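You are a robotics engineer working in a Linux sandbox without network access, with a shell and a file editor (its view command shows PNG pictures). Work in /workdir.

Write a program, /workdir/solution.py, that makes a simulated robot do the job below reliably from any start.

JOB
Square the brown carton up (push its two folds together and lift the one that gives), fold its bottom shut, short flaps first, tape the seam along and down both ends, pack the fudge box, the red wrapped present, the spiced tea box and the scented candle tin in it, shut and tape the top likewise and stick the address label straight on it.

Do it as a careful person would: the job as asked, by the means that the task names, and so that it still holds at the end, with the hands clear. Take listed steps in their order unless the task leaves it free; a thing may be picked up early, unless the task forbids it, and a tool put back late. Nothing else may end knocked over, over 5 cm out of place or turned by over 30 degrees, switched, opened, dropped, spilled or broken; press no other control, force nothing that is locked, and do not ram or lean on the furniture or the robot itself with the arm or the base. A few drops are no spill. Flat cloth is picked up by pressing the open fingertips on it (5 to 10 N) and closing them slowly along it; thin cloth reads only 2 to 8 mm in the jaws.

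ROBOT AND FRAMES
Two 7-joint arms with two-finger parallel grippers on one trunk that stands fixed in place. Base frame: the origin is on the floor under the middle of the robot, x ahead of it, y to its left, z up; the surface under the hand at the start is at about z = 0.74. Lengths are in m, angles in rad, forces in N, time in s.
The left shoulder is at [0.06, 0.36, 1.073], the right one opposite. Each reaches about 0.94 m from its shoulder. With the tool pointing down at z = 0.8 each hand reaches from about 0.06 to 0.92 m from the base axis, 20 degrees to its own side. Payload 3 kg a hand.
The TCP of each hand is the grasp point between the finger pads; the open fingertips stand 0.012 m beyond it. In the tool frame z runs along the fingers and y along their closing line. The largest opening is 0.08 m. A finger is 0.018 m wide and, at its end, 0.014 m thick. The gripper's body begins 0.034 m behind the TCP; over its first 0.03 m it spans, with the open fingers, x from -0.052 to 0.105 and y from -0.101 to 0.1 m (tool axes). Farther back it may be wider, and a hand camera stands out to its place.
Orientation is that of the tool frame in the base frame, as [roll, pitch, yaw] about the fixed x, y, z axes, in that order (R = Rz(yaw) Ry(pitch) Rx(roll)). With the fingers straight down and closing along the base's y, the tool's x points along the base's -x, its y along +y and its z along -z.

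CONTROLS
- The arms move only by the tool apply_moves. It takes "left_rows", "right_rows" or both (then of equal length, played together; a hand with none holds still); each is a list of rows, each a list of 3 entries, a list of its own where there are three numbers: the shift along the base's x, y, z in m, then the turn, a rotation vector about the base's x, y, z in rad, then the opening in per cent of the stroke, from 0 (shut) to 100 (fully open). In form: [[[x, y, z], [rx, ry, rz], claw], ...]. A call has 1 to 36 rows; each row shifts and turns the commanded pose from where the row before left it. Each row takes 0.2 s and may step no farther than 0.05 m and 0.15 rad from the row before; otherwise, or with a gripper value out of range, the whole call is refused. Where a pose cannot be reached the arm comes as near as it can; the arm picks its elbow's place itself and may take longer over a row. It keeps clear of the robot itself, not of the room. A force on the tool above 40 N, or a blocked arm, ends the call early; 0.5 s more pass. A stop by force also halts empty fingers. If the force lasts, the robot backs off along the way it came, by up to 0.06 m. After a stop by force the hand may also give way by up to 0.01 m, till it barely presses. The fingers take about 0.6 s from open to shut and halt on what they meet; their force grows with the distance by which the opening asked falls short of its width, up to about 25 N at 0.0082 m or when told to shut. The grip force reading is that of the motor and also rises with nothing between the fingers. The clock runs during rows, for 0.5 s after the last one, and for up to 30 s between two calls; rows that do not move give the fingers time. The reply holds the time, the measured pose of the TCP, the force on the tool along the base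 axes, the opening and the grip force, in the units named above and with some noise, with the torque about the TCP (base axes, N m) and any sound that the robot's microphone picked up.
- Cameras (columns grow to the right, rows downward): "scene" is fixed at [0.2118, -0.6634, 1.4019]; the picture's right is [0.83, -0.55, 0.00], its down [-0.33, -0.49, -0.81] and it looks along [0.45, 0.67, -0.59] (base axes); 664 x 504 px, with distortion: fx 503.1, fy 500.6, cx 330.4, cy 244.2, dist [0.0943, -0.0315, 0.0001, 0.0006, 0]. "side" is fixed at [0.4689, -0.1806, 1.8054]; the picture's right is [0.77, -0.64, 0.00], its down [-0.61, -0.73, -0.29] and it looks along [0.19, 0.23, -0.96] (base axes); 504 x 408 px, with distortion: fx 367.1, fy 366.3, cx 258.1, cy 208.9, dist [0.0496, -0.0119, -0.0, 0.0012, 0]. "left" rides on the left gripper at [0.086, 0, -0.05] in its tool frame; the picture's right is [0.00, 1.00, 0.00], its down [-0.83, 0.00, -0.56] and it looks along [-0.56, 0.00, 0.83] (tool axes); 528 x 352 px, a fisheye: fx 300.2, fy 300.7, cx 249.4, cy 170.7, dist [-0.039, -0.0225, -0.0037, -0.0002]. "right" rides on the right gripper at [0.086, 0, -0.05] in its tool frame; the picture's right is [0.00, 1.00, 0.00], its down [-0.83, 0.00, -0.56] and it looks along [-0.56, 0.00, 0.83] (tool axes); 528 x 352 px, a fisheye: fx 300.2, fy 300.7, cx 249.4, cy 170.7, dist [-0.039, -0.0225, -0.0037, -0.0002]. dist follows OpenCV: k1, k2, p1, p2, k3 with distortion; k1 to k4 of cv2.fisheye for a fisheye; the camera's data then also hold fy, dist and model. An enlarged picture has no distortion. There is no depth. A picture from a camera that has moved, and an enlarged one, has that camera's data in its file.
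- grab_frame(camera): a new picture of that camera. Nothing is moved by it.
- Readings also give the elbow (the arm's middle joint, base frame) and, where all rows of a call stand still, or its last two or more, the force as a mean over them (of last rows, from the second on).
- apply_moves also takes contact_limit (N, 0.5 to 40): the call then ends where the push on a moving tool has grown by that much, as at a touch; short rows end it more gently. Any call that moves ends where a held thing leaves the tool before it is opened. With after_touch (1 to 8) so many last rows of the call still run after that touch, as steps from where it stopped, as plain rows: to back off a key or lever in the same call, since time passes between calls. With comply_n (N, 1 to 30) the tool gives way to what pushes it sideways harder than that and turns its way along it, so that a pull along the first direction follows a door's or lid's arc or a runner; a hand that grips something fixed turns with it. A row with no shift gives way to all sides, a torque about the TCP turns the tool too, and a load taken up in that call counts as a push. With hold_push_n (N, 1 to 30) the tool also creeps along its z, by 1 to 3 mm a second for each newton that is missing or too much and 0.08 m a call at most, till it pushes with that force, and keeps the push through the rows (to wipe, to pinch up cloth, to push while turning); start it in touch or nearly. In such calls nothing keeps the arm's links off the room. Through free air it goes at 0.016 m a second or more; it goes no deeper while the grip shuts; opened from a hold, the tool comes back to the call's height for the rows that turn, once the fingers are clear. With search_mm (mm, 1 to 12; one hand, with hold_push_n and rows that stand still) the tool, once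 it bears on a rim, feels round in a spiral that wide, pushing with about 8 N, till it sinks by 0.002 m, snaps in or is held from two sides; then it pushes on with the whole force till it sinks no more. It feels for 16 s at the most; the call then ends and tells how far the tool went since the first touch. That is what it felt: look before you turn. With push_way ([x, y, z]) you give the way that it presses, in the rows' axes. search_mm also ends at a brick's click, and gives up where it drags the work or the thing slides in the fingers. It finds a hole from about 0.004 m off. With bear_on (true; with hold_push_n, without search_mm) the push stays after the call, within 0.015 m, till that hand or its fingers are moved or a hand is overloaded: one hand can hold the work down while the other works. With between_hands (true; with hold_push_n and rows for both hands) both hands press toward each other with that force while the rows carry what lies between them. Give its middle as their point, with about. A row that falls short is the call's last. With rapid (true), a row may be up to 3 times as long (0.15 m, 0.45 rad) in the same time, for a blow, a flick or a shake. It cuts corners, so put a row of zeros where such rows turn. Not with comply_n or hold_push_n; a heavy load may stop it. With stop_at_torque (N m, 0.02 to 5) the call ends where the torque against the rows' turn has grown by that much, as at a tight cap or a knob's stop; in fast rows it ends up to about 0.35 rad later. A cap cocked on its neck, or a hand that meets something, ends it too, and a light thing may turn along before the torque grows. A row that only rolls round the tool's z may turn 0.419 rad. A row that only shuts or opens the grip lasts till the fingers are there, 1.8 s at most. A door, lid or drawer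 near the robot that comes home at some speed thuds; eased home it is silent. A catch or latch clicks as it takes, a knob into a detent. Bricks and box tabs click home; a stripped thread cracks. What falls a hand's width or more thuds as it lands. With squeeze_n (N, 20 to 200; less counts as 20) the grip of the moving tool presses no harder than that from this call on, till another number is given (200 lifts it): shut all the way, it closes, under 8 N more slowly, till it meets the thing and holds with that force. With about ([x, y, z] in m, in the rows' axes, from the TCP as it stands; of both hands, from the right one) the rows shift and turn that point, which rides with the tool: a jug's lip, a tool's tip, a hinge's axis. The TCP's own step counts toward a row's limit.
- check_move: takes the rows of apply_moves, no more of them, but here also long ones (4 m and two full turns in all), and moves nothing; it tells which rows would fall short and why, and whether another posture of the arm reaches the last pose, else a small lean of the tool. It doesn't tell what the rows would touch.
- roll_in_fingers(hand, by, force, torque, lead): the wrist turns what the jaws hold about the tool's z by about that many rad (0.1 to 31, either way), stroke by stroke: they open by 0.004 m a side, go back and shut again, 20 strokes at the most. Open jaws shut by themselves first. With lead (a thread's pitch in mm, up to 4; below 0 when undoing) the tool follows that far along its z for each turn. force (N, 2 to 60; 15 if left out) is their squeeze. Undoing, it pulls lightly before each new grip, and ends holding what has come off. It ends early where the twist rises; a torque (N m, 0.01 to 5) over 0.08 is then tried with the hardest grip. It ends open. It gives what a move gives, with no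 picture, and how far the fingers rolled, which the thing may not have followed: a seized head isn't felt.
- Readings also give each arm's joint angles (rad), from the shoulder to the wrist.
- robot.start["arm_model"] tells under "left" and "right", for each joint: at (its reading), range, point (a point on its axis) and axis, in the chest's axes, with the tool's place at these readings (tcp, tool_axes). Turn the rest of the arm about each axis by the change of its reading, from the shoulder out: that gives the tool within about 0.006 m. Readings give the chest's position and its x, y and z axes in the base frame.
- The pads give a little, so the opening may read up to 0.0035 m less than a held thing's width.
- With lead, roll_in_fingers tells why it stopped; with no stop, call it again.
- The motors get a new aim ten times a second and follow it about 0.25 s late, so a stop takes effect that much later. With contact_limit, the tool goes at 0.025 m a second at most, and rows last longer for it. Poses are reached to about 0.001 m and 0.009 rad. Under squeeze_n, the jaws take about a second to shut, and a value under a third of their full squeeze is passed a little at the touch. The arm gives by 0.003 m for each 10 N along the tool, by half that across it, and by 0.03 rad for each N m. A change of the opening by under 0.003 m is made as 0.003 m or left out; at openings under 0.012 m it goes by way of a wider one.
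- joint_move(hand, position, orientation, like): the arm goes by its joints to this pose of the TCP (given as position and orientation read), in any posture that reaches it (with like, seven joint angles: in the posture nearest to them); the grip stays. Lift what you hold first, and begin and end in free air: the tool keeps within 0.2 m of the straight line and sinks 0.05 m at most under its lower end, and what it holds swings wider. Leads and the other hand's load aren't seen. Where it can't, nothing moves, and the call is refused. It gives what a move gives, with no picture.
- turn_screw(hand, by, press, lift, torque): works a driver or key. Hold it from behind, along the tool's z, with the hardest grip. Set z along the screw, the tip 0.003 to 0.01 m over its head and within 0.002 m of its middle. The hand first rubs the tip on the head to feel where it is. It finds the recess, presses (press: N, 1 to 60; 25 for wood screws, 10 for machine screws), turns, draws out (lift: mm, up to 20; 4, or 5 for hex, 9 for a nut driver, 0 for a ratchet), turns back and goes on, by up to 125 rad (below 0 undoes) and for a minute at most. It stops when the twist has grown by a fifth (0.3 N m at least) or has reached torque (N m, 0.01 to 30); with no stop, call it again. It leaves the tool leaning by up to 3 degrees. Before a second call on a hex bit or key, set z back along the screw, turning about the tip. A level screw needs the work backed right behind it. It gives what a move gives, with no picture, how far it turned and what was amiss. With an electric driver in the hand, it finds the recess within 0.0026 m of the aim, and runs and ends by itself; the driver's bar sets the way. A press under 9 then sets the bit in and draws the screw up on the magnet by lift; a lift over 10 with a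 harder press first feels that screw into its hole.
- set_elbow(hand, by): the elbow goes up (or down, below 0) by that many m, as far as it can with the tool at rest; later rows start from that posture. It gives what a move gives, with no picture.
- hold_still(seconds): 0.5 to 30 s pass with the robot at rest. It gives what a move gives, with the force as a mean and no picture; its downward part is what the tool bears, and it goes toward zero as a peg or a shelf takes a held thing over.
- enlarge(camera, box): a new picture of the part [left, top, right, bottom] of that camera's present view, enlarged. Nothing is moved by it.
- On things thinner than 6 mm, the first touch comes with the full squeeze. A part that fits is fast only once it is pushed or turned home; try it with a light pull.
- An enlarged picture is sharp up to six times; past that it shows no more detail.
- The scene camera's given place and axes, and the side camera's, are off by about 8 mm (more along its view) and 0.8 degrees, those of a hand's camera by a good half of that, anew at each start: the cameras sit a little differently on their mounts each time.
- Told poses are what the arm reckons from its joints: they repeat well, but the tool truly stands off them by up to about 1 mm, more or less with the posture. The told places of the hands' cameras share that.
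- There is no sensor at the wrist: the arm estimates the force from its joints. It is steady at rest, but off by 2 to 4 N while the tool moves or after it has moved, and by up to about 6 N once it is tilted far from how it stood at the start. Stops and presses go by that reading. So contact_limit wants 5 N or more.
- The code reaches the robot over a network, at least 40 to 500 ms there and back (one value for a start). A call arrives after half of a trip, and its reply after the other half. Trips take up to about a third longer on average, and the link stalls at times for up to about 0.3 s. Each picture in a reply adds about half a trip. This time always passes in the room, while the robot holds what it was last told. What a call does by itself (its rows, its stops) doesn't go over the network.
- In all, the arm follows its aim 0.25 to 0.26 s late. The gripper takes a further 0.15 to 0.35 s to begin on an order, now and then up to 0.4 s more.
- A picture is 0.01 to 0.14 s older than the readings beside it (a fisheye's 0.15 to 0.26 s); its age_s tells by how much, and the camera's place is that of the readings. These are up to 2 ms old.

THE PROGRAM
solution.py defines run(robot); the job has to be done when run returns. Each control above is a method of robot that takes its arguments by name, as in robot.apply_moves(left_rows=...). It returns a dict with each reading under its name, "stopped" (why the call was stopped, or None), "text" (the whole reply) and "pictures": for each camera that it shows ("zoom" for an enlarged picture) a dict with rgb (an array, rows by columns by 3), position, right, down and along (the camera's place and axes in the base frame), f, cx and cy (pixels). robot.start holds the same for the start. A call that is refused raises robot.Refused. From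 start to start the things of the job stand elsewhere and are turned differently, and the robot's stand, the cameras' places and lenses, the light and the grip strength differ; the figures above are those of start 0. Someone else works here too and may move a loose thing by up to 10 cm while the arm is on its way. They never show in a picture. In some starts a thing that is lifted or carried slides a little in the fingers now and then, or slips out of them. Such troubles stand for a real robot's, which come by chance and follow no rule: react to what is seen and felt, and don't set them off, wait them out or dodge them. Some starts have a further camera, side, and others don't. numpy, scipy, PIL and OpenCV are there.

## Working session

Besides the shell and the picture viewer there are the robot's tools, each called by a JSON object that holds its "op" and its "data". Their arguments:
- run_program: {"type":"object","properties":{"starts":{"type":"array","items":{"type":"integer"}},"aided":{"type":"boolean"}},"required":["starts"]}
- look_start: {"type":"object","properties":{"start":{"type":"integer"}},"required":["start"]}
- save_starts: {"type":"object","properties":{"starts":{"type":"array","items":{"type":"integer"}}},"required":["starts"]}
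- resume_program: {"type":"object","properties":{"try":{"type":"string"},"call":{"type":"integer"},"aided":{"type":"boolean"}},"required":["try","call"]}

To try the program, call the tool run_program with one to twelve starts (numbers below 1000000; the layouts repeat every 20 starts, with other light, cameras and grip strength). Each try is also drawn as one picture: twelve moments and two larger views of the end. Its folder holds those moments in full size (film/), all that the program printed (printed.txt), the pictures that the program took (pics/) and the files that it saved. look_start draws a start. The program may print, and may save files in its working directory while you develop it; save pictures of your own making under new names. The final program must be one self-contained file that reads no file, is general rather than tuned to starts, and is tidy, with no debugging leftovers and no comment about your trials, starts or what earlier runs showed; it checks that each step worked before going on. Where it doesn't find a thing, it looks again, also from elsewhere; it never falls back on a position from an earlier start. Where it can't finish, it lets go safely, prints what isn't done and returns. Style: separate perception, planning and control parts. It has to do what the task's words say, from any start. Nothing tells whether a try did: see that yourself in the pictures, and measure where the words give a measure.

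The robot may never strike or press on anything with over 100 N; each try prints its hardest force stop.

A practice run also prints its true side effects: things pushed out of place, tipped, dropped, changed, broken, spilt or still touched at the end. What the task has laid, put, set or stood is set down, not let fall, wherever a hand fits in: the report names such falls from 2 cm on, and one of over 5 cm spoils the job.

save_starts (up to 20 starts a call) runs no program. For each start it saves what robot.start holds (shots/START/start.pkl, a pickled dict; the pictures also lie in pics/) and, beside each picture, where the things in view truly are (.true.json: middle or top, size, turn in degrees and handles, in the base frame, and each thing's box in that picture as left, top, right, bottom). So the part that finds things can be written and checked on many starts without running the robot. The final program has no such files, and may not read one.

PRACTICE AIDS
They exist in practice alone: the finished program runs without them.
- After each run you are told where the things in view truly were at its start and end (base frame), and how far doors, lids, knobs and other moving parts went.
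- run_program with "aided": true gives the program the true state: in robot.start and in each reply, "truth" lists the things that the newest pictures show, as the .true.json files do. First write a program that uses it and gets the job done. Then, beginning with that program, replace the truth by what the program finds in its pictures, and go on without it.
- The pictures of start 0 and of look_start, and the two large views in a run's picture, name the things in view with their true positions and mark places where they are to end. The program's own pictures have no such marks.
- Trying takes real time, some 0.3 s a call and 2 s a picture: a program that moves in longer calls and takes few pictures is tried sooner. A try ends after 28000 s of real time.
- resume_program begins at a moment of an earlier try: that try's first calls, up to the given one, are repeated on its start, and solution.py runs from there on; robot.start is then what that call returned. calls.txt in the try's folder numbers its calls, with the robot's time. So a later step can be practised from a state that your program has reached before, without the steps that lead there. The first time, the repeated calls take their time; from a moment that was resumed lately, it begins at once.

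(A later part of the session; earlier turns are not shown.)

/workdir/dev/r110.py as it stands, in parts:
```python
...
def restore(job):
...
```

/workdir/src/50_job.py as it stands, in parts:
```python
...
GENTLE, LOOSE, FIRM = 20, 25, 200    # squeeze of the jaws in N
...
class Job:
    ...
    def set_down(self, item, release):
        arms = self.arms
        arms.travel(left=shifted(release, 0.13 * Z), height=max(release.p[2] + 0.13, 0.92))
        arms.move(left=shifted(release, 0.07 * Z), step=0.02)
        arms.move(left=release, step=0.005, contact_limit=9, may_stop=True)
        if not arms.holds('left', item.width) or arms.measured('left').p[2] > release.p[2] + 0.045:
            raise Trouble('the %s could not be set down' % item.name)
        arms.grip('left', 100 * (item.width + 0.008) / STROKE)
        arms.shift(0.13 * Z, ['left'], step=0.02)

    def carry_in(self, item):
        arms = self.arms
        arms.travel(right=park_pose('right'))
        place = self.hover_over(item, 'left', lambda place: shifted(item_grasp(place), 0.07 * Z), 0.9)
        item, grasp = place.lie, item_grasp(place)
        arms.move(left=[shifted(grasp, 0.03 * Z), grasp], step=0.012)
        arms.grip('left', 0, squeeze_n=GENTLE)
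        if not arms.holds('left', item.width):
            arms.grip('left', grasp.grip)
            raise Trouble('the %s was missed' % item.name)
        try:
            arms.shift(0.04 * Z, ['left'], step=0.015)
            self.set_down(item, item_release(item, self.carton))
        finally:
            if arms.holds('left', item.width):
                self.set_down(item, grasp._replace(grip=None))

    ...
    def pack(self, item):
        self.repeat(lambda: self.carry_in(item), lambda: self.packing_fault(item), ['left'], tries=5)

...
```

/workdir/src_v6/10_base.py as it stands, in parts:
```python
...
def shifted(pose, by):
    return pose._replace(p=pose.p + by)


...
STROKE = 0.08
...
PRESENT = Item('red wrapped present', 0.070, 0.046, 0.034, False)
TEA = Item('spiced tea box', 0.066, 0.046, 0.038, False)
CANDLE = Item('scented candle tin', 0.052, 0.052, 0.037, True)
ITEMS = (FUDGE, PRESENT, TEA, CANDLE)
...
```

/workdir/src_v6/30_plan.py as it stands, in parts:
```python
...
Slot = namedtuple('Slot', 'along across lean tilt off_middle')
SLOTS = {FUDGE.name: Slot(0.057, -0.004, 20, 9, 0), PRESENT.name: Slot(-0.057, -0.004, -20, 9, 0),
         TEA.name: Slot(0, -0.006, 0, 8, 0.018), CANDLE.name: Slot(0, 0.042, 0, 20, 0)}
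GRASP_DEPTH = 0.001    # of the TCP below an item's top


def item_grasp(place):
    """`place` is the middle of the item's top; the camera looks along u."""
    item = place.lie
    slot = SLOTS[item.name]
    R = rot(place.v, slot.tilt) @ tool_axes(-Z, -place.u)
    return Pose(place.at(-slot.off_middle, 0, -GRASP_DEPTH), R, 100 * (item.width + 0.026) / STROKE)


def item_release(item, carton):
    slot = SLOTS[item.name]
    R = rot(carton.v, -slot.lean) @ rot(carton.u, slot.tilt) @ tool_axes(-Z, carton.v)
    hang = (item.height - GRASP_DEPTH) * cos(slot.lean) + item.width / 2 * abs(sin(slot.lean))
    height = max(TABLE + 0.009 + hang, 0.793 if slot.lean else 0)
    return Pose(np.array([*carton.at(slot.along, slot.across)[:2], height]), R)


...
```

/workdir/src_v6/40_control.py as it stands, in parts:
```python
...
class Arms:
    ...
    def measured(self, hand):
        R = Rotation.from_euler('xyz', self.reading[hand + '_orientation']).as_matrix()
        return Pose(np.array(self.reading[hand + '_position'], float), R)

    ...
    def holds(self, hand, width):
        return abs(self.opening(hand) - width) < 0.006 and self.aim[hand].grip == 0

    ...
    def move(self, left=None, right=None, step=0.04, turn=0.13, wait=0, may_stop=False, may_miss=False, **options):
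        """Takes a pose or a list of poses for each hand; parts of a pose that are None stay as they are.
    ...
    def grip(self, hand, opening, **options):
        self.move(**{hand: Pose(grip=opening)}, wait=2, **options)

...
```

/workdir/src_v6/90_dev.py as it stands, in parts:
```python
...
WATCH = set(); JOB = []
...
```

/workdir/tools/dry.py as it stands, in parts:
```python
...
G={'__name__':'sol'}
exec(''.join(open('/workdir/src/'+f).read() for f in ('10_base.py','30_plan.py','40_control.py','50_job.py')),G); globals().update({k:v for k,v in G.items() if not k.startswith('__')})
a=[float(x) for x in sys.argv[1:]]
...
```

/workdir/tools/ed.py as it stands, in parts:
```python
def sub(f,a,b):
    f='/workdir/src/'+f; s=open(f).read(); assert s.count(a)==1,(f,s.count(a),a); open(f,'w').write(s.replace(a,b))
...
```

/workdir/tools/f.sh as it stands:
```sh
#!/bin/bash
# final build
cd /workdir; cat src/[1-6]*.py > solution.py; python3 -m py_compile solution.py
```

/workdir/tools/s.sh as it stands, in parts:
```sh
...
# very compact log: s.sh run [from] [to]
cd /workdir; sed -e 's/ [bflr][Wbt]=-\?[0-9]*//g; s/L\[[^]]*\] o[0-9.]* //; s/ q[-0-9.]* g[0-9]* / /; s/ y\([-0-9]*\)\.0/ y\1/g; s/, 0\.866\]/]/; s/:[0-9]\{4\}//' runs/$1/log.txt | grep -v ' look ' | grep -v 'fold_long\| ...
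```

```bash
cd /workdir && cat tools/ed.py | head -12; python3 - <<'EOF'
exec(open('/workdir/tools/ed.py').read())
sub('30_plan.py', "Slot(0.057, -0.004, 20, 9, 0), PRESENT.name: Slot(-0.057, -0.004, -20, 9, 0)", "Slot(0.057, -0.004, 20, 11, 0), PRESENT.name: Slot(-0.057, -0.004, -20, 9, 0)")
sub('30_plan.py', """GRASP_DEPTH = 0.001    # of the TCP below an item's top

""", """GRASP_DEPTH = 0.001    # of the TCP below an item's top
LEANING_LOW = 0.790    # at this height of the TCP a leaning hand meets the carton's rim


def jaws_round(item, play):
    \"\"\"The opening that leaves `play` on each side of the item.\"\"\"
    return 100 * (item.width + 2 * play) / STROKE

""")
sub('30_plan.py', "R, 100 * (item.width + 0.026) / STROKE)", "R, jaws_round(item, 0.013))")
sub('30_plan.py', "0.793 if slot.lean else 0", "LEANING_LOW if slot.lean else 0")
sub('50_job.py', "arms.grip('left', 100 * (item.width + 0.008) / STROKE)", "arms.grip('left', jaws_round(item, 0.004))")
sub('50_job.py', """    def carry_in(self, item):""", """    def reach_round(self, item, grasp):
        \"\"\"Lowers the open jaws round the item, and again with less play if a finger lands on a neighbour.\"\"\"
        arms, above = self.arms, shifted(grasp, 0.025 * Z)
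        arms.move(left=above, step=0.012)
        arms.move(left=grasp, step=0.005, contact_limit=9, may_stop=True)
        if arms.measured('left').p[2] > grasp.p[2] + 0.004:
            arms.move(left=above, step=0.012)
            arms.grip('left', jaws_round(item, 0.003))
            arms.move(left=grasp._replace(grip=None), step=0.003)

    def carry_in(self, item):""")
sub('50_job.py', """        arms.move(left=[shifted(grasp, 0.03 * Z), grasp], step=0.012)
        arms.grip('left', 0, squeeze_n=GENTLE)
        if not arms.holds('left', item.width):""", """        self.reach_round(item, grasp)
        arms.grip('left', 0, squeeze_n=GENTLE)
        if not arms.holds('left', item.width):""")
EOF
diff -r src src_v6 | grep -c '^[<>]'
python3 tools/res2.py 117_start111 195 218,219 1 "[-63]*4" > dev/r111.py && cat >> dev/r111.py <<'EOF'
LIMIT=140
def main(job,steps):
    restore(job); arms=job.arms
    for item in ITEMS[2:]:
        WATCH.clear(); WATCH.update([TEA.name, CANDLE.name]); job.pack(item)
EOF
tools/b.sh dev/r111.py
```

```text
def sub(f,a,b):
    f='/workdir/src/'+f; s=open(f).read(); assert s.count(a)==1,(f,s.count(a),a); open(f,'w').write(s.replace(a,b))
def between(f,a,b,new):
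    f='/workdir/src/'+f; s=open(f).read(); assert s.count(a)==1,(f,s.count(a),a); i=s.index(a); j=s.index(b,i) if b else len(s); open(f,'w').write(s[:i]+new+s[j:])
26
```

{"op": "resume_program", "data": {"try": "117_start111", "call": 195, "aided": true}}

```text
start 111: the program ran to its end; ended at 496 s after 37 calls; force stops 0; side effects: none; picture: runs/121_start111/film.png
truly, at the start (base frame, m): brown carton middle [0.631, -0.077, 0.742], turned -97.0 degrees; fudge box middle [0.629, 0.206, 0.761], turned -5.0 degrees; brown carton inside top [0.587, -0.072, 0.818], turned -97.0 degrees; red wrapped present middle [0.537, 0.306, 0.763], turned -3.0 degrees; spiced tea box middle [0.637, 0.298, 0.765], turned 0.0 degrees; scented candle tin middle [0.531, 0.212, 0.764], turned -93.0 degrees; address label middle [0.758, 0.224, 0.815], turned -108.0 degrees; brown carton back bottom flap middle [0.525, -0.215, 0.751], turned to 0.0 degrees (shut 90.0, open 0.0); brown carton back wall middle [0.613, -0.226, 0.751], turned to 178.0 degrees (shut 90.0, open 0.0); brown carton right bottom flap middle [0.524, -0.251, 0.744], turned to -0.0 degrees (shut 90.0, open 0.0); brown carton right wall middle [0.609, -0.261, 0.744], turned to 2.0 degrees (shut 90.0, open 0.0); brown carton front bottom flap middle [0.543, -0.066, 0.742], turned to 0.0 degrees (shut 90.0, open 0.0); brown carton left bottom flap middle [0.551, -0.032, 0.748], turned to 0.0 degrees (shut 90.0, open 0.0); plywood mat middle [0.584, 0.255, 0.743], turned -93.0 degrees; brown carton left wall middle [0.636, -0.042, 0.748], turned to 2.0 degrees (shut 90.0, open 0.0); brown carton back top flap middle [0.701, -0.237, 0.751], turned to 0.0 degrees (shut 90.0, open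 0.0)
truly, at the end (base frame, m): brown carton middle [0.595, -0.009, 0.792], turned -10.0 degrees; fudge box middle [0.65, -0.101, 0.762], turned -102.0 degrees; brown carton inside top [0.582, -0.085, 0.748], turned -10.0 degrees; red wrapped present middle [0.518, -0.075, 0.764], turned -99.0 degrees; spiced tea box middle [0.582, -0.107, 0.763], turned -100.0 degrees; scented candle tin middle [0.593, -0.044, 0.762], turned 167.0 degrees; address label middle [0.758, 0.224, 0.815], turned -108.0 degrees; brown carton back top flap middle [0.57, -0.195, 0.861], turned to -62.5 degrees (shut 90.0, open 0.0); brown carton front top flap middle [0.601, 0.024, 0.861], turned to -62.5 degrees (shut 90.0, open 0.0); brown carton left top flap middle [0.441, -0.062, 0.854], turned to -66.7 degrees (shut 90.0, open 0.0); brown carton back wall middle [0.576, -0.162, 0.792], turned to 92.6 degrees (shut 90.0, open 0.0); brown carton right top flap middle [0.73, -0.109, 0.855], turned to -65.5 degrees (shut 90.0, open 0.0); brown carton left wall middle [0.475, -0.066, 0.792], turned to 87.4 degrees (shut 90.0, open 0.0); brown carton right wall middle [0.696, -0.104, 0.792], turned to 87.4 degrees (shut 90.0, open 0.0); brown carton left bottom flap middle [0.513, -0.071, 0.746], turned to 89.9 degrees (shut 90.0, open 0.0); brown carton back bottom flap middle [0.582, -0.124, 0.742], turned to 90.2 degrees (shut 90.0, open 0.0)
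truly, parts that move: brown carton back bottom flap turns from 90 (shut) to 0 (open) degrees: 0 at the start, -62.4 to 90.3 on the way, 90.2 at the end; brown carton back wall turns from 90 (shut) to 0 (open) degrees: 178 at the start, 45.3 to 178 on the way, 92.6 at the end; brown carton right bottom flap turns from 90 (shut) to 0 (open) degrees: -0 at the start, -0 to 122.6 on the way, 89.9 at the end; brown carton right wall turns from 90 (shut) to 0 (open) degrees: 2 at the start, 2 to 134.7 on the way, 87.4 at the end; brown carton front bottom flap turns from 90 (shut) to 0 (open) degrees: 0 at the start, -79.2 to 90.3 on the way, 90.2 at the end; brown carton left bottom flap turns from 90 (shut) to 0 (open) degrees: 0 at the start, 0 to 123.1 on the way, 89.9 at the end; brown carton left wall turns from 90 (shut) to 0 (open) degrees: 2 at the start, 2 to 134.7 on the way, 87.4 at the end; brown carton back top flap turns from 90 (shut) to 0 (open) degrees: 0 at the start, -62.7 to 1.6 on the way, -62.5 at the end
```

```bash
cd /workdir && sed -e 's/ [bflr][Wbt]=-\?[0-9]*//g; s/ R\[[^|]*|//; s/C\[[^]]*\] y[-0-9.]* t[0-9]*//' runs/121_start111/log.txt | cut -c1-220
```

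```text
196 t432 carry_in:1707 L[1, -2, 0] o72.9  spice[0.574, 0.275, 0.765] y2.0 t0 scent[0.531, 0.212, 0.764] y-93.0 t0
197 t436 look:1276 L[2, -1, 1] o79.8  spice[0.574, 0.275, 0.765] y2.0 t0 scent[0.531, 0.212, 0.764] y-93.0 t0
SEE spiced tea box 0.038 1 ['e0.93 c0.91'] [0.5753 0.2753 0.781 ] 1.6 err [ 1.3  0.3 -3. ] -0.4
199 t438 hover_over:1318 L[0, 0, 0] o71.5  spice[0.574, 0.275, 0.765] y2.0 t0 scent[0.531, 0.212, 0.764] y-93.0 t0
SEE spiced tea box 0.038 1 ['e0.86 c0.69'] [0.5756 0.2758 0.7818] 1.7 err [ 1.6  0.8 -2.2] -0.3
201 t440 reach_round:1698 L[0, 1, 1] o71.5  spice[0.574, 0.275, 0.765] y2.0 t0 scent[0.531, 0.212, 0.764] y-93.0 t0
202 t441 reach_round:1699 L[1, 0, 1] o71.8  spice[0.574, 0.275, 0.765] y2.0 t0 scent[0.532, 0.213, 0.765] y-93.0 t2 !! stopped in row 5 (left hand): the force on the tool changed by as much as was asked; the commanded po
203 t442 reach_round:1701 L[0, 0, -1] o71.5  spice[0.574, 0.275, 0.765] y2.0 t0 scent[0.532, 0.213, 0.764] y-93.0 t0
204 t444 reach_round:1702 L[0, 0, 0] o51.7  spice[0.574, 0.275, 0.765] y2.0 t0 scent[0.532, 0.213, 0.764] y-93.0 t0
205 t446 reach_round:1703 L[1, 0, 0] o51.7  spice[0.574, 0.275, 0.765] y2.0 t0 scent[0.532, 0.213, 0.764] y-93.0 t0
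206 t448 carry_in:1711 L[1, 0, 0] o44.9  spice[0.574, 0.275, 0.765] y2.0 t0 scent[0.532, 0.213, 0.764] y-93.0 t0
207 t449 carry_in:1716 L[-1, -1, -3] o44.9  spice[0.574, 0.275, 0.805] y2.0 t0 scent[0.532, 0.213, 0.764] y-93.0 t0
208 t453 set_down:1687 L[-1, 1, 0] o44.9  spice[0.582, -0.109, 0.898] y-100.0 t4 scent[0.532, 0.213, 0.764] y-93.0 t0
209 t454 set_down:1688 L[-2, -1, 3] o44.9  spice[0.582, -0.108, 0.838] y-100.0 t4 scent[0.532, 0.213, 0.764] y-93.0 t0
210 t458 set_down:1689 L[-2, 0, 1] o44.9  spice[0.582, -0.108, 0.768] y-100.0 t4 scent[0.532, 0.213, 0.764] y-93.0 t0
211 t459 set_down:1692 L[-2, 0, 2] o53.8  spice[0.582, -0.107, 0.763] y-100.0 t0 scent[0.532, 0.213, 0.764] y-93.0 t0
212 t461 set_down:1693 L[-2, 0, -1] o53.8  spice[0.582, -0.107, 0.763] y-100.0 t0 scent[0.532, 0.213, 0.764] y-93.0 t0
213 t465 look:1276 L[1, -1, 1] o79.8  spice[0.582, -0.107, 0.763] y-100.0 t0 scent[0.532, 0.213, 0.764] y-93.0 t0
SEE carton 2 ['e0.95 c1.00'] [ 0.5858 -0.0853  0.8425] y-9.8 s2.6 [-67, -66, -62, -64] err [0.3 0.2 0. ] -0.0 0.0
216 t468 carry_in:1707 L[0, -2, 1] o79.8  spice[0.582, -0.107, 0.763] y-100.0 t0 scent[0.532, 0.213, 0.764] y-93.0 t0
217 t471 look:1276 L[0, 1, 0] o79.8  spice[0.582, -0.107, 0.763] y-100.0 t0 scent[0.532, 0.213, 0.764] y-93.0 t0
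SEE scented candle tin 0.037 1 ['e1.00 c1.00'] [0.5348 0.2126 0.7782] 0.0 err [ 2.8 -0.4 -4.3] -0.0
219 t473 hover_over:1318 L[1, 0, 2] o79.8  spice[0.582, -0.107, 0.763] y-100.0 t0 scent[0.532, 0.213, 0.764] y-93.0 t0
SEE scented candle tin 0.037 1 ['e0.93 c1.00'] [0.5336 0.2131 0.7803] 0.0 err [ 1.6  0.1 -2.2] -0.0
221 t475 reach_round:1698 L[1, -1, 0] o79.8  spice[0.582, -0.107, 0.763] y-100.0 t0 scent[0.532, 0.213, 0.764] y-93.0 t0
222 t476 reach_round:1699 L[2, -1, 2] o79.8  spice[0.582, -0.107, 0.763] y-100.0 t0 scent[0.532, 0.213, 0.764] y-93.0 t0
223 t479 carry_in:1711 L[1, -1, 2] o50.6  spice[0.582, -0.107, 0.763] y-100.0 t0 scent[0.532, 0.212, 0.765] y-93.0 t0
224 t480 carry_in:1716 L[0, -2, -3] o50.6  spice[0.582, -0.107, 0.763] y-100.0 t0 scent[0.532, 0.212, 0.804] y-93.0 t0
225 t484 set_down:1687 L[-2, 0, 2] o50.6  spice[0.582, -0.107, 0.763] y-100.0 t0 scent[0.593, -0.044, 0.901] y168.0 t0
226 t486 set_down:1688 L[-2, -1, 0] o50.6  spice[0.582, -0.107, 0.763] y-100.0 t0 scent[0.592, -0.044, 0.841] y168.0 t0
227 t489 set_down:1689 L[-4, -1, 2] o50.6  spice[0.582, -0.107, 0.763] y-100.0 t0 scent[0.593, -0.045, 0.771] y167.0 t0
228 t490 set_down:1692 L[-3, 0, 2] o60.7  spice[0.582, -0.107, 0.763] y-100.0 t0 scent[0.593, -0.044, 0.762] y167.0 t0
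229 t492 set_down:1693 L[-2, -2, 0] o60.7  spice[0.582, -0.107, 0.763] y-100.0 t0 scent[0.593, -0.044, 0.762] y167.0 t0
230 t496 look:1276 L[-2, -1, -2] o79.8  spice[0.582, -0.107, 0.763] y-100.0 t0 scent[0.593, -0.044, 0.762] y167.0 t0
SEE carton 2 ['e0.93 c0.99'] [ 0.5858 -0.085   0.8425] y-9.8 s2.8 [-67, -65, -62, -63] err [0.3 0.5 0. ] -0.1 0.2
```

```bash
cd /workdir && ls runs | tail -4 && tools/f.sh && cp solution.py old/final_122.py && diff old/final_117.py solution.py; grep -c "truth\|Spy\|pickle\|open(" solution.py
```

```text
118_start110
119_start110
120_start110
121_start111
988c988
< SLOTS = {FUDGE.name: Slot(0.057, -0.004, 20, 9, 0), PRESENT.name: Slot(-0.057, -0.004, -20, 9, 0),
---
> SLOTS = {FUDGE.name: Slot(0.057, -0.004, 20, 11, 0), PRESENT.name: Slot(-0.057, -0.004, -20, 9, 0),
990a991,996
> LEANING_LOW = 0.790    # at this height of the TCP a leaning hand meets the carton's rim
> 
> 
> def jaws_round(item, play):
>     """The opening that leaves `play` on each side of the item."""
>     return 100 * (item.width + 2 * play) / STROKE
998c1004
<     return Pose(place.at(-slot.off_middle, 0, -GRASP_DEPTH), R, 100 * (item.width + 0.026) / STROKE)
---
>     return Pose(place.at(-slot.off_middle, 0, -GRASP_DEPTH), R, jaws_round(item, 0.013))
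1005c1011
<     height = max(TABLE + 0.009 + hang, 0.793 if slot.lean else 0)
---
>     height = max(TABLE + 0.009 + hang, LEANING_LOW if slot.lean else 0)
1686c1692
<         arms.grip('left', 100 * (item.width + 0.008) / STROKE)
---
>         arms.grip('left', jaws_round(item, 0.004))
1688a1695,1704
>     def reach_round(self, item, grasp):
>         """Lowers the open jaws round the item, and again with less play if a finger lands on a neighbour."""
>         arms, above = self.arms, shifted(grasp, 0.025 * Z)
>         arms.move(left=above, step=0.012)
>         arms.move(left=grasp, step=0.005, contact_limit=9, may_stop=True)
>         if arms.measured('left').p[2] > grasp.p[2] + 0.004:
>             arms.move(left=above, step=0.012)
>             arms.grip('left', jaws_round(item, 0.003))
>             arms.move(left=grasp._replace(grip=None), step=0.003)
> 
1694c1710
<         arms.move(left=[shifted(grasp, 0.03 * Z), grasp], step=0.012)
---
>         self.reach_round(item, grasp)
0
```

{"op": "run_program", "data": {"starts": [114,115,116,117,118,119,120,121,122,123,124,125]}}

```text
start 114: the program ran to its end; ended at 817 s after 332 calls; force stops 0; side effects: none; picture: runs/122_start114/film.png
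truly, at the start (base frame, m): brown carton middle [0.623, -0.09, 0.742], turned -118.0 degrees; fudge box middle [0.642, 0.207, 0.761], turned 5.0 degrees; brown carton inside top [0.583, -0.069, 0.818], turned -118.0 degrees; red wrapped present middle [0.533, 0.288, 0.763], turned 7.0 degrees; spiced tea box middle [0.632, 0.298, 0.765], turned 10.0 degrees; scented candle tin middle [0.544, 0.195, 0.764], turned -83.0 degrees; address label middle [0.753, 0.185, 0.815], turned -80.0 degrees; brown carton back wall middle [0.552, -0.222, 0.751], turned to 178.0 degrees (shut 90.0, open 0.0); brown carton back bottom flap middle [0.474, -0.181, 0.751], turned to 0.0 degrees (shut 90.0, open 0.0); brown carton right wall middle [0.536, -0.254, 0.744], turned to 2.0 degrees (shut 90.0, open 0.0); brown carton right bottom flap middle [0.461, -0.214, 0.744], turned to -0.0 degrees (shut 90.0, open 0.0); plywood mat middle [0.588, 0.246, 0.743], turned -83.0 degrees; brown carton back top flap middle [0.631, -0.264, 0.751], turned to 0.0 degrees (shut 90.0, open 0.0); brown carton front bottom flap middle [0.544, -0.048, 0.742], turned to 0.0 degrees (shut 90.0, open 0.0); brown carton right top flap middle [0.611, -0.293, 0.744], turned to -0.0 degrees (shut 90.0, open 0.0); brown carton left wall middle [0.639, -0.059, 0.748], turned to 2.0 degrees (shut 90.0, open 0.0)
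truly, at the end (base frame, m): brown carton middle [0.632, -0.003, 0.866], turned 168.0 degrees; fudge box middle [0.642, 0.207, 0.761], turned 5.0 degrees; brown carton inside top [0.616, -0.078, 0.911], turned 168.0 degrees; red wrapped present middle [0.533, 0.288, 0.763], turned 7.0 degrees; spiced tea box middle [0.632, 0.298, 0.765], turned 10.0 degrees; scented candle tin middle [0.544, 0.195, 0.764], turned -83.0 degrees; address label middle [0.753, 0.185, 0.815], turned -80.0 degrees; brown carton back bottom flap middle [0.602, -0.129, 0.947], turned to 38.8 degrees (shut 90.0, open 0.0); brown carton back wall middle [0.598, -0.153, 0.866], turned to 91.1 degrees (shut 90.0, open 0.0); plywood mat middle [0.588, 0.246, 0.743], turned -83.0 degrees; brown carton right bottom flap middle [0.542, -0.063, 0.915], turned to 87.0 degrees (shut 90.0, open 0.0); brown carton front bottom flap middle [0.627, -0.027, 0.947], turned to 39.0 degrees (shut 90.0, open 0.0); brown carton left bottom flap middle [0.687, -0.093, 0.915], turned to 87.0 degrees (shut 90.0, open 0.0); sponge middle [0.28, 0.588, 0.876]; brown carton back top flap middle [0.598, -0.152, 0.778], turned to 1.1 degrees (shut 90.0, open 0.0); brown carton right wall middle [0.505, -0.055, 0.866], turned to 88.9 degrees (shut 90.0, open 0.0)
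truly, parts that move: brown carton back wall turns from 90 (shut) to 0 (open) degrees: 178 at the start, 45.4 to 178 on the way, 91.1 at the end; brown carton back bottom flap turns from 90 (shut) to 0 (open) degrees: 0 at the start, -61.9 to 90.3 on the way, 38.8 at the end; brown carton right wall turns from 90 (shut) to 0 (open) degrees: 2 at the start, 2 to 134.6 on the way, 88.9 at the end; brown carton right bottom flap turns from 90 (shut) to 0 (open) degrees: -0 at the start, -0 to 123.8 on the way, 87 at the end; brown carton back top flap turns from 90 (shut) to 0 (open) degrees: 0 at the start, -0.9 to 1.3 on the way, 1.1 at the end; brown carton front bottom flap turns from 90 (shut) to 0 (open) degrees: 0 at the start, -79.1 to 90.3 on the way, 39 at the end; brown carton right top flap turns from 90 (shut) to 0 (open) degrees: -0 at the start, -0 to 0.4 on the way, 0.4 at the end; brown carton left wall turns from 90 (shut) to 0 (open) degrees: 2 at the start, 2 to 134.6 on the way, 88.9 at the end
Trouble: stopped in row 11 (right hand): the held thing left the tool; the commanded pose is now the measured one
Fault: the flaps did not stay shut
Trouble: the tape gun was not found
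Fault: the flaps did not stay shut
Trouble: the tape gun was not found
Fault: the flaps did not stay shut
Trouble: the tape gun was not found
Fault: the flaps did not stay shut
Trouble: the tape gun was not found
Fault: the flaps did not stay shut
Stopped: the flaps did not stay shut.
Not done: shut and tape the bottom, turn the carton over, open the top, pack the fudge box, pack the red wrapped present, pack the spiced tea box, pack the scented candle tin, shut and tape the top, stick the label on, put the tape gun back.

start 115: the program ran to its end; ended at 732 s after 335 calls; force stops 0; side effects: none; picture: runs/122_start115/film.png
truly, at the start (base frame, m): brown carton middle [0.668, -0.062, 0.742], turned -78.0 degrees; fudge box middle [0.627, 0.2, 0.761], turned -5.0 degrees; brown carton inside top [0.625, -0.071, 0.818], turned -78.0 degrees; red wrapped present middle [0.535, 0.3, 0.763], turned -3.0 degrees; spiced tea box middle [0.635, 0.292, 0.765], turned 0.0 degrees; scented candle tin middle [0.53, 0.206, 0.764], turned -93.0 degrees; address label middle [0.748, 0.225, 0.815], turned -92.0 degrees; plywood mat middle [0.582, 0.249, 0.743], turned -93.0 degrees; label feeder middle [0.774, 0.224, 0.777], turned -92.0 degrees; brown carton back bottom flap middle [0.613, -0.227, 0.751], turned to 0.0 degrees (shut 90.0, open 0.0); brown carton back wall middle [0.7, -0.209, 0.751], turned to 178.0 degrees (shut 90.0, open 0.0); brown carton right bottom flap middle [0.624, -0.261, 0.744], turned to -0.0 degrees (shut 90.0, open 0.0); brown carton right wall middle [0.707, -0.243, 0.744], turned to 2.0 degrees (shut 90.0, open 0.0); red tape gun middle [0.63, -0.423, 0.769], turned 8.0 degrees; brown carton back top flap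 middle [0.787, -0.19, 0.751], turned to 0.0 degrees (shut 90.0, open 0.0); brown carton right top flap middle [0.79, -0.225, 0.744], turned to -0.0 degrees (shut 90.0, open 0.0)
truly, at the end (base frame, m): brown carton middle [0.604, -0.009, 0.792], turned -11.0 degrees; fudge box middle [0.656, -0.102, 0.762], turned -102.0 degrees; brown carton inside top [0.589, -0.084, 0.748], turned -11.0 degrees; red wrapped present middle [0.528, -0.077, 0.764], turned -100.0 degrees; spiced tea box middle [0.588, -0.109, 0.762], turned -101.0 degrees; scented candle tin middle [0.601, -0.045, 0.762], turned 165.0 degrees; address label middle [0.597, -0.052, 0.845], turned -101.0 degrees; red tape gun middle [0.631, -0.425, 0.769], turned 8.0 degrees; plywood mat middle [0.582, 0.249, 0.743], turned -93.0 degrees; brown carton back top flap middle [0.588, -0.123, 0.843], turned to 90.2 degrees (shut 90.0, open 0.0); brown carton back wall middle [0.581, -0.161, 0.792], turned to 92.5 degrees (shut 90.0, open 0.0); sponge middle [0.28, 0.588, 0.876]; brown carton left top flap middle [0.52, -0.069, 0.839], turned to 90.0 degrees (shut 90.0, open 0.0); brown carton right top flap middle [0.664, -0.101, 0.839], turned to 90.0 degrees (shut 90.0, open 0.0); label feeder middle [0.774, 0.224, 0.777], turned -92.0 degrees; brown carton front top flap middle [0.596, -0.046, 0.843], turned to 90.3 degrees (shut 90.0, open 0.0)
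truly, parts that move: brown carton back bottom flap turns from 90 (shut) to 0 (open) degrees: 0 at the start, -62.6 to 90.3 on the way, 90 at the end; brown carton back wall turns from 90 (shut) to 0 (open) degrees: 178 at the start, 45.5 to 178 on the way, 92.5 at the end; brown carton right bottom flap turns from 90 (shut) to 0 (open) degrees: -0 at the start, -0 to 121.4 on the way, 89.7 at the end; brown carton right wall turns from 90 (shut) to 0 (open) degrees: 2 at the start, 2 to 134.5 on the way, 87.5 at the end; brown carton back top flap turns from 90 (shut) to 0 (open) degrees: 0 at the start, -62.1 to 90.3 on the way, 90.2 at the end; brown carton right top flap turns from 90 (shut) to 0 (open) degrees: -0 at the start, -66.2 to 123.6 on the way, 90 at the end; brown carton left bottom flap turns from 90 (shut) to 0 (open) degrees: 0 at the start, 0 to 123.2 on the way, 89.7 at the end; brown carton left wall turns from 90 (shut) to 0 (open) degrees: 2 at the start, 2 to 134.5 on the way, 87.5 at the end
The carton is packed, taped and labelled.

start 116: the program ran to its end; ended at 781 s after 320 calls; force stops 0; side effects: none; picture: runs/122_start116/film.png
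truly, at the start (base frame, m): brown carton middle [0.62, -0.083, 0.742], turned -79.0 degrees; fudge box middle [0.645, 0.207, 0.761], turned -8.0 degrees; brown carton inside top [0.576, -0.092, 0.818], turned -79.0 degrees; red wrapped present middle [0.557, 0.31, 0.763], turned -6.0 degrees; spiced tea box middle [0.656, 0.298, 0.765], turned -3.0 degrees; scented candle tin middle [0.547, 0.217, 0.764], turned -96.0 degrees; address label middle [0.773, 0.224, 0.815], turned -79.0 degrees; brown carton front bottom flap middle [0.533, -0.1, 0.742], turned to 0.0 degrees (shut 90.0, open 0.0); brown carton left bottom flap middle [0.53, -0.065, 0.748], turned to 0.0 degrees (shut 90.0, open 0.0); brown carton left wall middle [0.613, -0.049, 0.748], turned to 2.0 degrees (shut 90.0, open 0.0); brown carton back bottom flap middle [0.561, -0.247, 0.751], turned to 0.0 degrees (shut 90.0, open 0.0); brown carton back wall middle [0.649, -0.23, 0.751], turned to 178.0 degrees (shut 90.0, open 0.0); brown carton right bottom flap middle [0.572, -0.281, 0.744], turned to -0.0 degrees (shut 90.0, open 0.0); brown carton left top flap middle [0.697, -0.033, 0.748], turned to 0.0 degrees (shut 90.0, open 0.0); brown carton front top flap middle [0.707, -0.066, 0.742], turned to 0.0 degrees (shut 90.0, open 0.0); brown carton back top flap middle [0.736, -0.214, 0.751], turned to 0.0 degrees (shut 90.0, open 0.0)
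truly, at the end (base frame, m): brown carton middle [0.605, -0.011, 0.792], turned -10.0 degrees; fudge box middle [0.662, -0.104, 0.762], turned -101.0 degrees; brown carton inside top [0.591, -0.086, 0.748], turned -10.0 degrees; red wrapped present middle [0.529, -0.077, 0.764], turned -97.0 degrees; spiced tea box middle [0.592, -0.11, 0.762], turned -100.0 degrees; scented candle tin middle [0.602, -0.046, 0.762], turned 163.0 degrees; address label middle [0.6, -0.053, 0.845], turned -100.0 degrees; red tape gun middle [0.638, -0.412, 0.769], turned 5.0 degrees; plywood mat middle [0.602, 0.257, 0.743], turned -96.0 degrees; brown carton back top flap middle [0.591, -0.126, 0.843], turned to 90.2 degrees (shut 90.0, open 0.0); brown carton back wall middle [0.584, -0.163, 0.792], turned to 92.5 degrees (shut 90.0, open 0.0); sponge middle [0.28, 0.588, 0.876]; brown carton left top flap middle [0.522, -0.072, 0.839], turned to 90.0 degrees (shut 90.0, open 0.0); brown carton right top flap middle [0.667, -0.102, 0.839], turned to 90.0 degrees (shut 90.0, open 0.0); brown carton front top flap middle [0.598, -0.048, 0.843], turned to 90.3 degrees (shut 90.0, open 0.0); label feeder middle [0.798, 0.229, 0.777], turned -79.0 degrees
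truly, parts that move: brown carton front bottom flap turns from 90 (shut) to 0 (open) degrees: 0 at the start, -78.8 to 90.3 on the way, 90 at the end; brown carton left bottom flap turns from 90 (shut) to 0 (open) degrees: 0 at the start, 0 to 122.4 on the way, 89.7 at the end; brown carton left wall turns from 90 (shut) to 0 (open) degrees: 2 at the start, 2 to 135 on the way, 87.5 at the end; brown carton back bottom flap turns from 90 (shut) to 0 (open) degrees: 0 at the start, -62.3 to 90.3 on the way, 90 at the end; brown carton back wall turns from 90 (shut) to 0 (open) degrees: 178 at the start, 45 to 178 on the way, 92.5 at the end; brown carton right bottom flap turns from 90 (shut) to 0 (open) degrees: -0 at the start, -0 to 122.3 on the way, 89.7 at the end; brown carton left top flap turns from 90 (shut) to 0 (open) degrees: 0 at the start, -66.4 to 124.1 on the way, 90 at the end; brown carton front top flap turns from 90 (shut) to 0 (open) degrees: 0 at the start, -78.7 to 90.3 on the way, 90.3 at the end
The carton is packed, taped and labelled.

start 117: the program ran to its end; ended at 875 s after 357 calls; force stops 0; side effects: none; picture: runs/122_start117/film.png
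truly, at the start (base frame, m): brown carton middle [0.635, -0.058, 0.742], turned -113.0 degrees; fudge box middle [0.627, 0.199, 0.761], turned -2.0 degrees; brown carton inside top [0.594, -0.041, 0.818], turned -113.0 degrees; red wrapped present middle [0.529, 0.293, 0.763], turned 0.0 degrees; spiced tea box middle [0.629, 0.291, 0.765], turned 3.0 degrees; scented candle tin middle [0.529, 0.199, 0.764], turned -90.0 degrees; address label middle [0.754, 0.205, 0.815], turned -86.0 degrees; brown carton back wall middle [0.576, -0.196, 0.751], turned to 178.0 degrees (shut 90.0, open 0.0); brown carton back bottom flap middle [0.495, -0.161, 0.751], turned to 0.0 degrees (shut 90.0, open 0.0); brown carton back top flap middle [0.658, -0.231, 0.751], turned to 0.0 degrees (shut 90.0, open 0.0); brown carton right bottom flap middle [0.484, -0.195, 0.744], turned to -0.0 degrees (shut 90.0, open 0.0); brown carton left wall middle [0.648, -0.026, 0.748], turned to 2.0 degrees (shut 90.0, open 0.0); brown carton front bottom flap middle [0.553, -0.023, 0.742], turned to 0.0 degrees (shut 90.0, open 0.0); brown carton front top flap middle [0.717, -0.093, 0.742], turned to 0.0 degrees (shut 90.0, open 0.0); brown carton left bottom flap middle [0.57, 0.007, 0.748], turned to 0.0 degrees (shut 90.0, open 0.0); brown carton left top flap middle [0.727, -0.059, 0.748], turned to 0.0 degrees (shut 90.0, open 0.0)
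truly, at the end (base frame, m): brown carton middle [0.606, -0.008, 0.792], turned -11.0 degrees; fudge box middle [0.66, -0.1, 0.762], turned -99.0 degrees; brown carton inside top [0.592, -0.084, 0.748], turned -11.0 degrees; red wrapped present middle [0.532, -0.073, 0.764], turned -97.0 degrees; spiced tea box middle [0.595, -0.101, 0.762], turned -99.0 degrees; scented candle tin middle [0.604, -0.041, 0.762], turned 170.0 degrees; address label middle [0.6, -0.048, 0.845], turned -100.0 degrees; plywood mat middle [0.579, 0.245, 0.743], turned -90.0 degrees; red tape gun middle [0.654, -0.413, 0.769], turned 4.0 degrees; brown carton back top flap middle [0.59, -0.122, 0.843], turned to 90.2 degrees (shut 90.0, open 0.0); brown carton back wall middle [0.583, -0.16, 0.792], turned to 91.9 degrees (shut 90.0, open 0.0); sponge middle [0.28, 0.588, 0.876]; brown carton left top flap middle [0.522, -0.069, 0.839], turned to 90.0 degrees (shut 90.0, open 0.0); brown carton right top flap middle [0.667, -0.099, 0.839], turned to 90.0 degrees (shut 90.0, open 0.0); label feeder middle [0.78, 0.207, 0.777], turned -86.0 degrees; brown carton front top flap middle [0.599, -0.046, 0.843], turned to 90.3 degrees (shut 90.0, open 0.0)
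truly, parts that move: brown carton back wall turns from 90 (shut) to 0 (open) degrees: 178 at the start, 45 to 178 on the way, 91.9 at the end; brown carton back bottom flap turns from 90 (shut) to 0 (open) degrees: 0 at the start, -62.8 to 90.3 on the way, 90 at the end; brown carton back top flap turns from 90 (shut) to 0 (open) degrees: 0 at the start, -62.3 to 90.3 on the way, 90.2 at the end; brown carton right bottom flap turns from 90 (shut) to 0 (open) degrees: -0 at the start, -0 to 121.7 on the way, 89.7 at the end; brown carton left wall turns from 90 (shut) to 0 (open) degrees: 2 at the start, 2 to 135 on the way, 88.1 at the end; brown carton front bottom flap turns from 90 (shut) to 0 (open) degrees: 0 at the start, -79.2 to 90.3 on the way, 90 at the end; brown carton front top flap turns from 90 (shut) to 0 (open) degrees: 0 at the start, -79 to 90.3 on the way, 90.3 at the end; brown carton left bottom flap turns from 90 (shut) to 0 (open) degrees: 0 at the start, 0 to 123.9 on the way, 89.7 at the end
Trouble: stopped in row 5 (right hand): the held thing left the tool; the commanded pose is now the measured one
Fault: the flaps did not stay shut
The carton is packed, taped and labelled.

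start 118: the program ran to its end; ended at 741 s after 317 calls; force stops 0; side effects: none; picture: runs/122_start118/film.png
truly, at the start (base frame, m): brown carton middle [0.616, -0.059, 0.742], turned -63.0 degrees; fudge box middle [0.64, 0.199, 0.761], turned 4.0 degrees; brown carton inside top [0.576, -0.079, 0.818], turned -63.0 degrees; red wrapped present middle [0.533, 0.283, 0.763], turned 6.0 degrees; spiced tea box middle [0.633, 0.291, 0.765], turned 9.0 degrees; scented candle tin middle [0.543, 0.189, 0.764], turned -84.0 degrees; address label middle [0.778, 0.179, 0.815], turned -64.0 degrees; plywood mat middle [0.588, 0.24, 0.743], turned -84.0 degrees; brown carton back bottom flap middle [0.605, -0.233, 0.751], turned to 0.0 degrees (shut 90.0, open 0.0); brown carton back wall middle [0.684, -0.192, 0.751], turned to 178.0 degrees (shut 90.0, open 0.0); brown carton right wall middle [0.7, -0.224, 0.744], turned to 2.0 degrees (shut 90.0, open 0.0); red tape gun middle [0.625, -0.418, 0.769], turned 10.0 degrees; brown carton left wall middle [0.6, -0.028, 0.748], turned to 2.0 degrees (shut 90.0, open 0.0); label feeder middle [0.802, 0.191, 0.777], turned -64.0 degrees; brown carton back top flap middle [0.763, -0.152, 0.751], turned to 0.0 degrees (shut 90.0, open 0.0); brown carton front bottom flap middle [0.537, -0.099, 0.742], turned to 0.0 degrees (shut 90.0, open 0.0)
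truly, at the end (base frame, m): brown carton middle [0.603, -0.007, 0.792], turned -10.0 degrees; fudge box middle [0.658, -0.097, 0.762], turned -102.0 degrees; brown carton inside top [0.59, -0.083, 0.748], turned -10.0 degrees; red wrapped present middle [0.53, -0.076, 0.764], turned -101.0 degrees; spiced tea box middle [0.59, -0.106, 0.762], turned -99.0 degrees; scented candle tin middle [0.601, -0.042, 0.762], turned 176.0 degrees; address label middle [0.601, -0.052, 0.845], turned -100.0 degrees; red tape gun middle [0.628, -0.419, 0.769], turned 10.0 degrees; plywood mat middle [0.588, 0.24, 0.743], turned -84.0 degrees; brown carton back top flap middle [0.589, -0.122, 0.843], turned to 90.2 degrees (shut 90.0, open 0.0); brown carton back wall middle [0.583, -0.16, 0.792], turned to 92.5 degrees (shut 90.0, open 0.0); sponge middle [0.28, 0.588, 0.876]; brown carton left top flap middle [0.52, -0.07, 0.839], turned to 90.0 degrees (shut 90.0, open 0.0); brown carton right top flap middle [0.665, -0.098, 0.839], turned to 90.0 degrees (shut 90.0, open 0.0); brown carton front top flap middle [0.596, -0.045, 0.843], turned to 90.3 degrees (shut 90.0, open 0.0); brown carton left wall middle [0.483, -0.065, 0.792], turned to 87.5 degrees (shut 90.0, open 0.0)
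truly, parts that move: brown carton back bottom flap turns from 90 (shut) to 0 (open) degrees: 0 at the start, -62.4 to 90.3 on the way, 90 at the end; brown carton back wall turns from 90 (shut) to 0 (open) degrees: 178 at the start, 45 to 178 on the way, 92.5 at the end; brown carton right wall turns from 90 (shut) to 0 (open) degrees: 2 at the start, 2 to 135 on the way, 87.5 at the end; brown carton left wall turns from 90 (shut) to 0 (open) degrees: 2 at the start, 2 to 135 on the way, 87.5 at the end; brown carton back top flap turns from 90 (shut) to 0 (open) degrees: 0 at the start, -62.2 to 90.3 on the way, 90.2 at the end; brown carton front bottom flap turns from 90 (shut) to 0 (open) degrees: 0 at the start, -77.7 to 90.3 on the way, 90 at the end; brown carton left top flap turns from 90 (shut) to 0 (open) degrees: 0 at the start, -66.4 to 122.8 on the way, 90 at the end; brown carton right bottom flap turns from 90 (shut) to 0 (open) degrees: -0 at the start, -0 to 121.7 on the way, 89.7 at the end
The carton is packed, taped and labelled.

start 119: the program ran to its end; ended at 744 s after 317 calls; force stops 0; side effects: none; picture: runs/122_start119/film.png
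truly, at the start (base frame, m): brown carton middle [0.664, -0.072, 0.742], turned -104.0 degrees; fudge box middle [0.627, 0.199, 0.761], turned -2.0 degrees; brown carton inside top [0.62, -0.061, 0.818], turned -104.0 degrees; red wrapped present middle [0.529, 0.293, 0.763], turned 0.0 degrees; spiced tea box middle [0.629, 0.291, 0.765], turned 3.0 degrees; scented candle tin middle [0.529, 0.199, 0.764], turned -90.0 degrees; address label middle [0.733, 0.212, 0.815], turned -89.0 degrees; brown carton back bottom flap middle [0.54, -0.195, 0.751], turned to 0.0 degrees (shut 90.0, open 0.0); brown carton right bottom flap middle [0.535, -0.23, 0.744], turned to -0.0 degrees (shut 90.0, open 0.0); brown carton back wall middle [0.626, -0.217, 0.751], turned to 178.0 degrees (shut 90.0, open 0.0); brown carton right wall middle [0.618, -0.251, 0.744], turned to 2.0 degrees (shut 90.0, open 0.0); brown carton front bottom flap middle [0.577, -0.05, 0.742], turned to 0.0 degrees (shut 90.0, open 0.0); brown carton left bottom flap middle [0.59, -0.017, 0.748], turned to 0.0 degrees (shut 90.0, open 0.0); brown carton left wall middle [0.672, -0.038, 0.748], turned to 2.0 degrees (shut 90.0, open 0.0); brown carton back top flap middle [0.712, -0.239, 0.751], turned to 0.0 degrees (shut 90.0, open 0.0); plywood mat middle [0.579, 0.245, 0.743], turned -90.0 degrees
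truly, at the end (base frame, m): brown carton middle [0.599, -0.008, 0.792], turned -11.0 degrees; fudge box middle [0.651, -0.098, 0.762], turned -103.0 degrees; red wrapped present middle [0.522, -0.073, 0.764], turned -99.0 degrees; spiced tea box middle [0.582, -0.106, 0.762], turned -101.0 degrees; scented candle tin middle [0.595, -0.042, 0.762], turned 170.0 degrees; address label middle [0.593, -0.047, 0.845], turned -101.0 degrees; red tape gun middle [0.626, -0.418, 0.769], turned 10.0 degrees; plywood mat middle [0.579, 0.245, 0.743], turned -90.0 degrees; brown carton back top flap middle [0.583, -0.123, 0.843], turned to 90.2 degrees (shut 90.0, open 0.0); brown carton back wall middle [0.576, -0.16, 0.792], turned to 92.4 degrees (shut 90.0, open 0.0); sponge middle [0.28, 0.588, 0.876]; brown carton left top flap middle [0.516, -0.069, 0.839], turned to 90.0 degrees (shut 90.0, open 0.0); label feeder middle [0.759, 0.212, 0.777], turned -89.0 degrees; brown carton right top flap middle [0.66, -0.099, 0.839], turned to 90.0 degrees (shut 90.0, open 0.0); brown carton front top flap middle [0.592, -0.046, 0.843], turned to 90.3 degrees (shut 90.0, open 0.0); brown carton left wall middle [0.478, -0.063, 0.792], turned to 87.6 degrees (shut 90.0, open 0.0)
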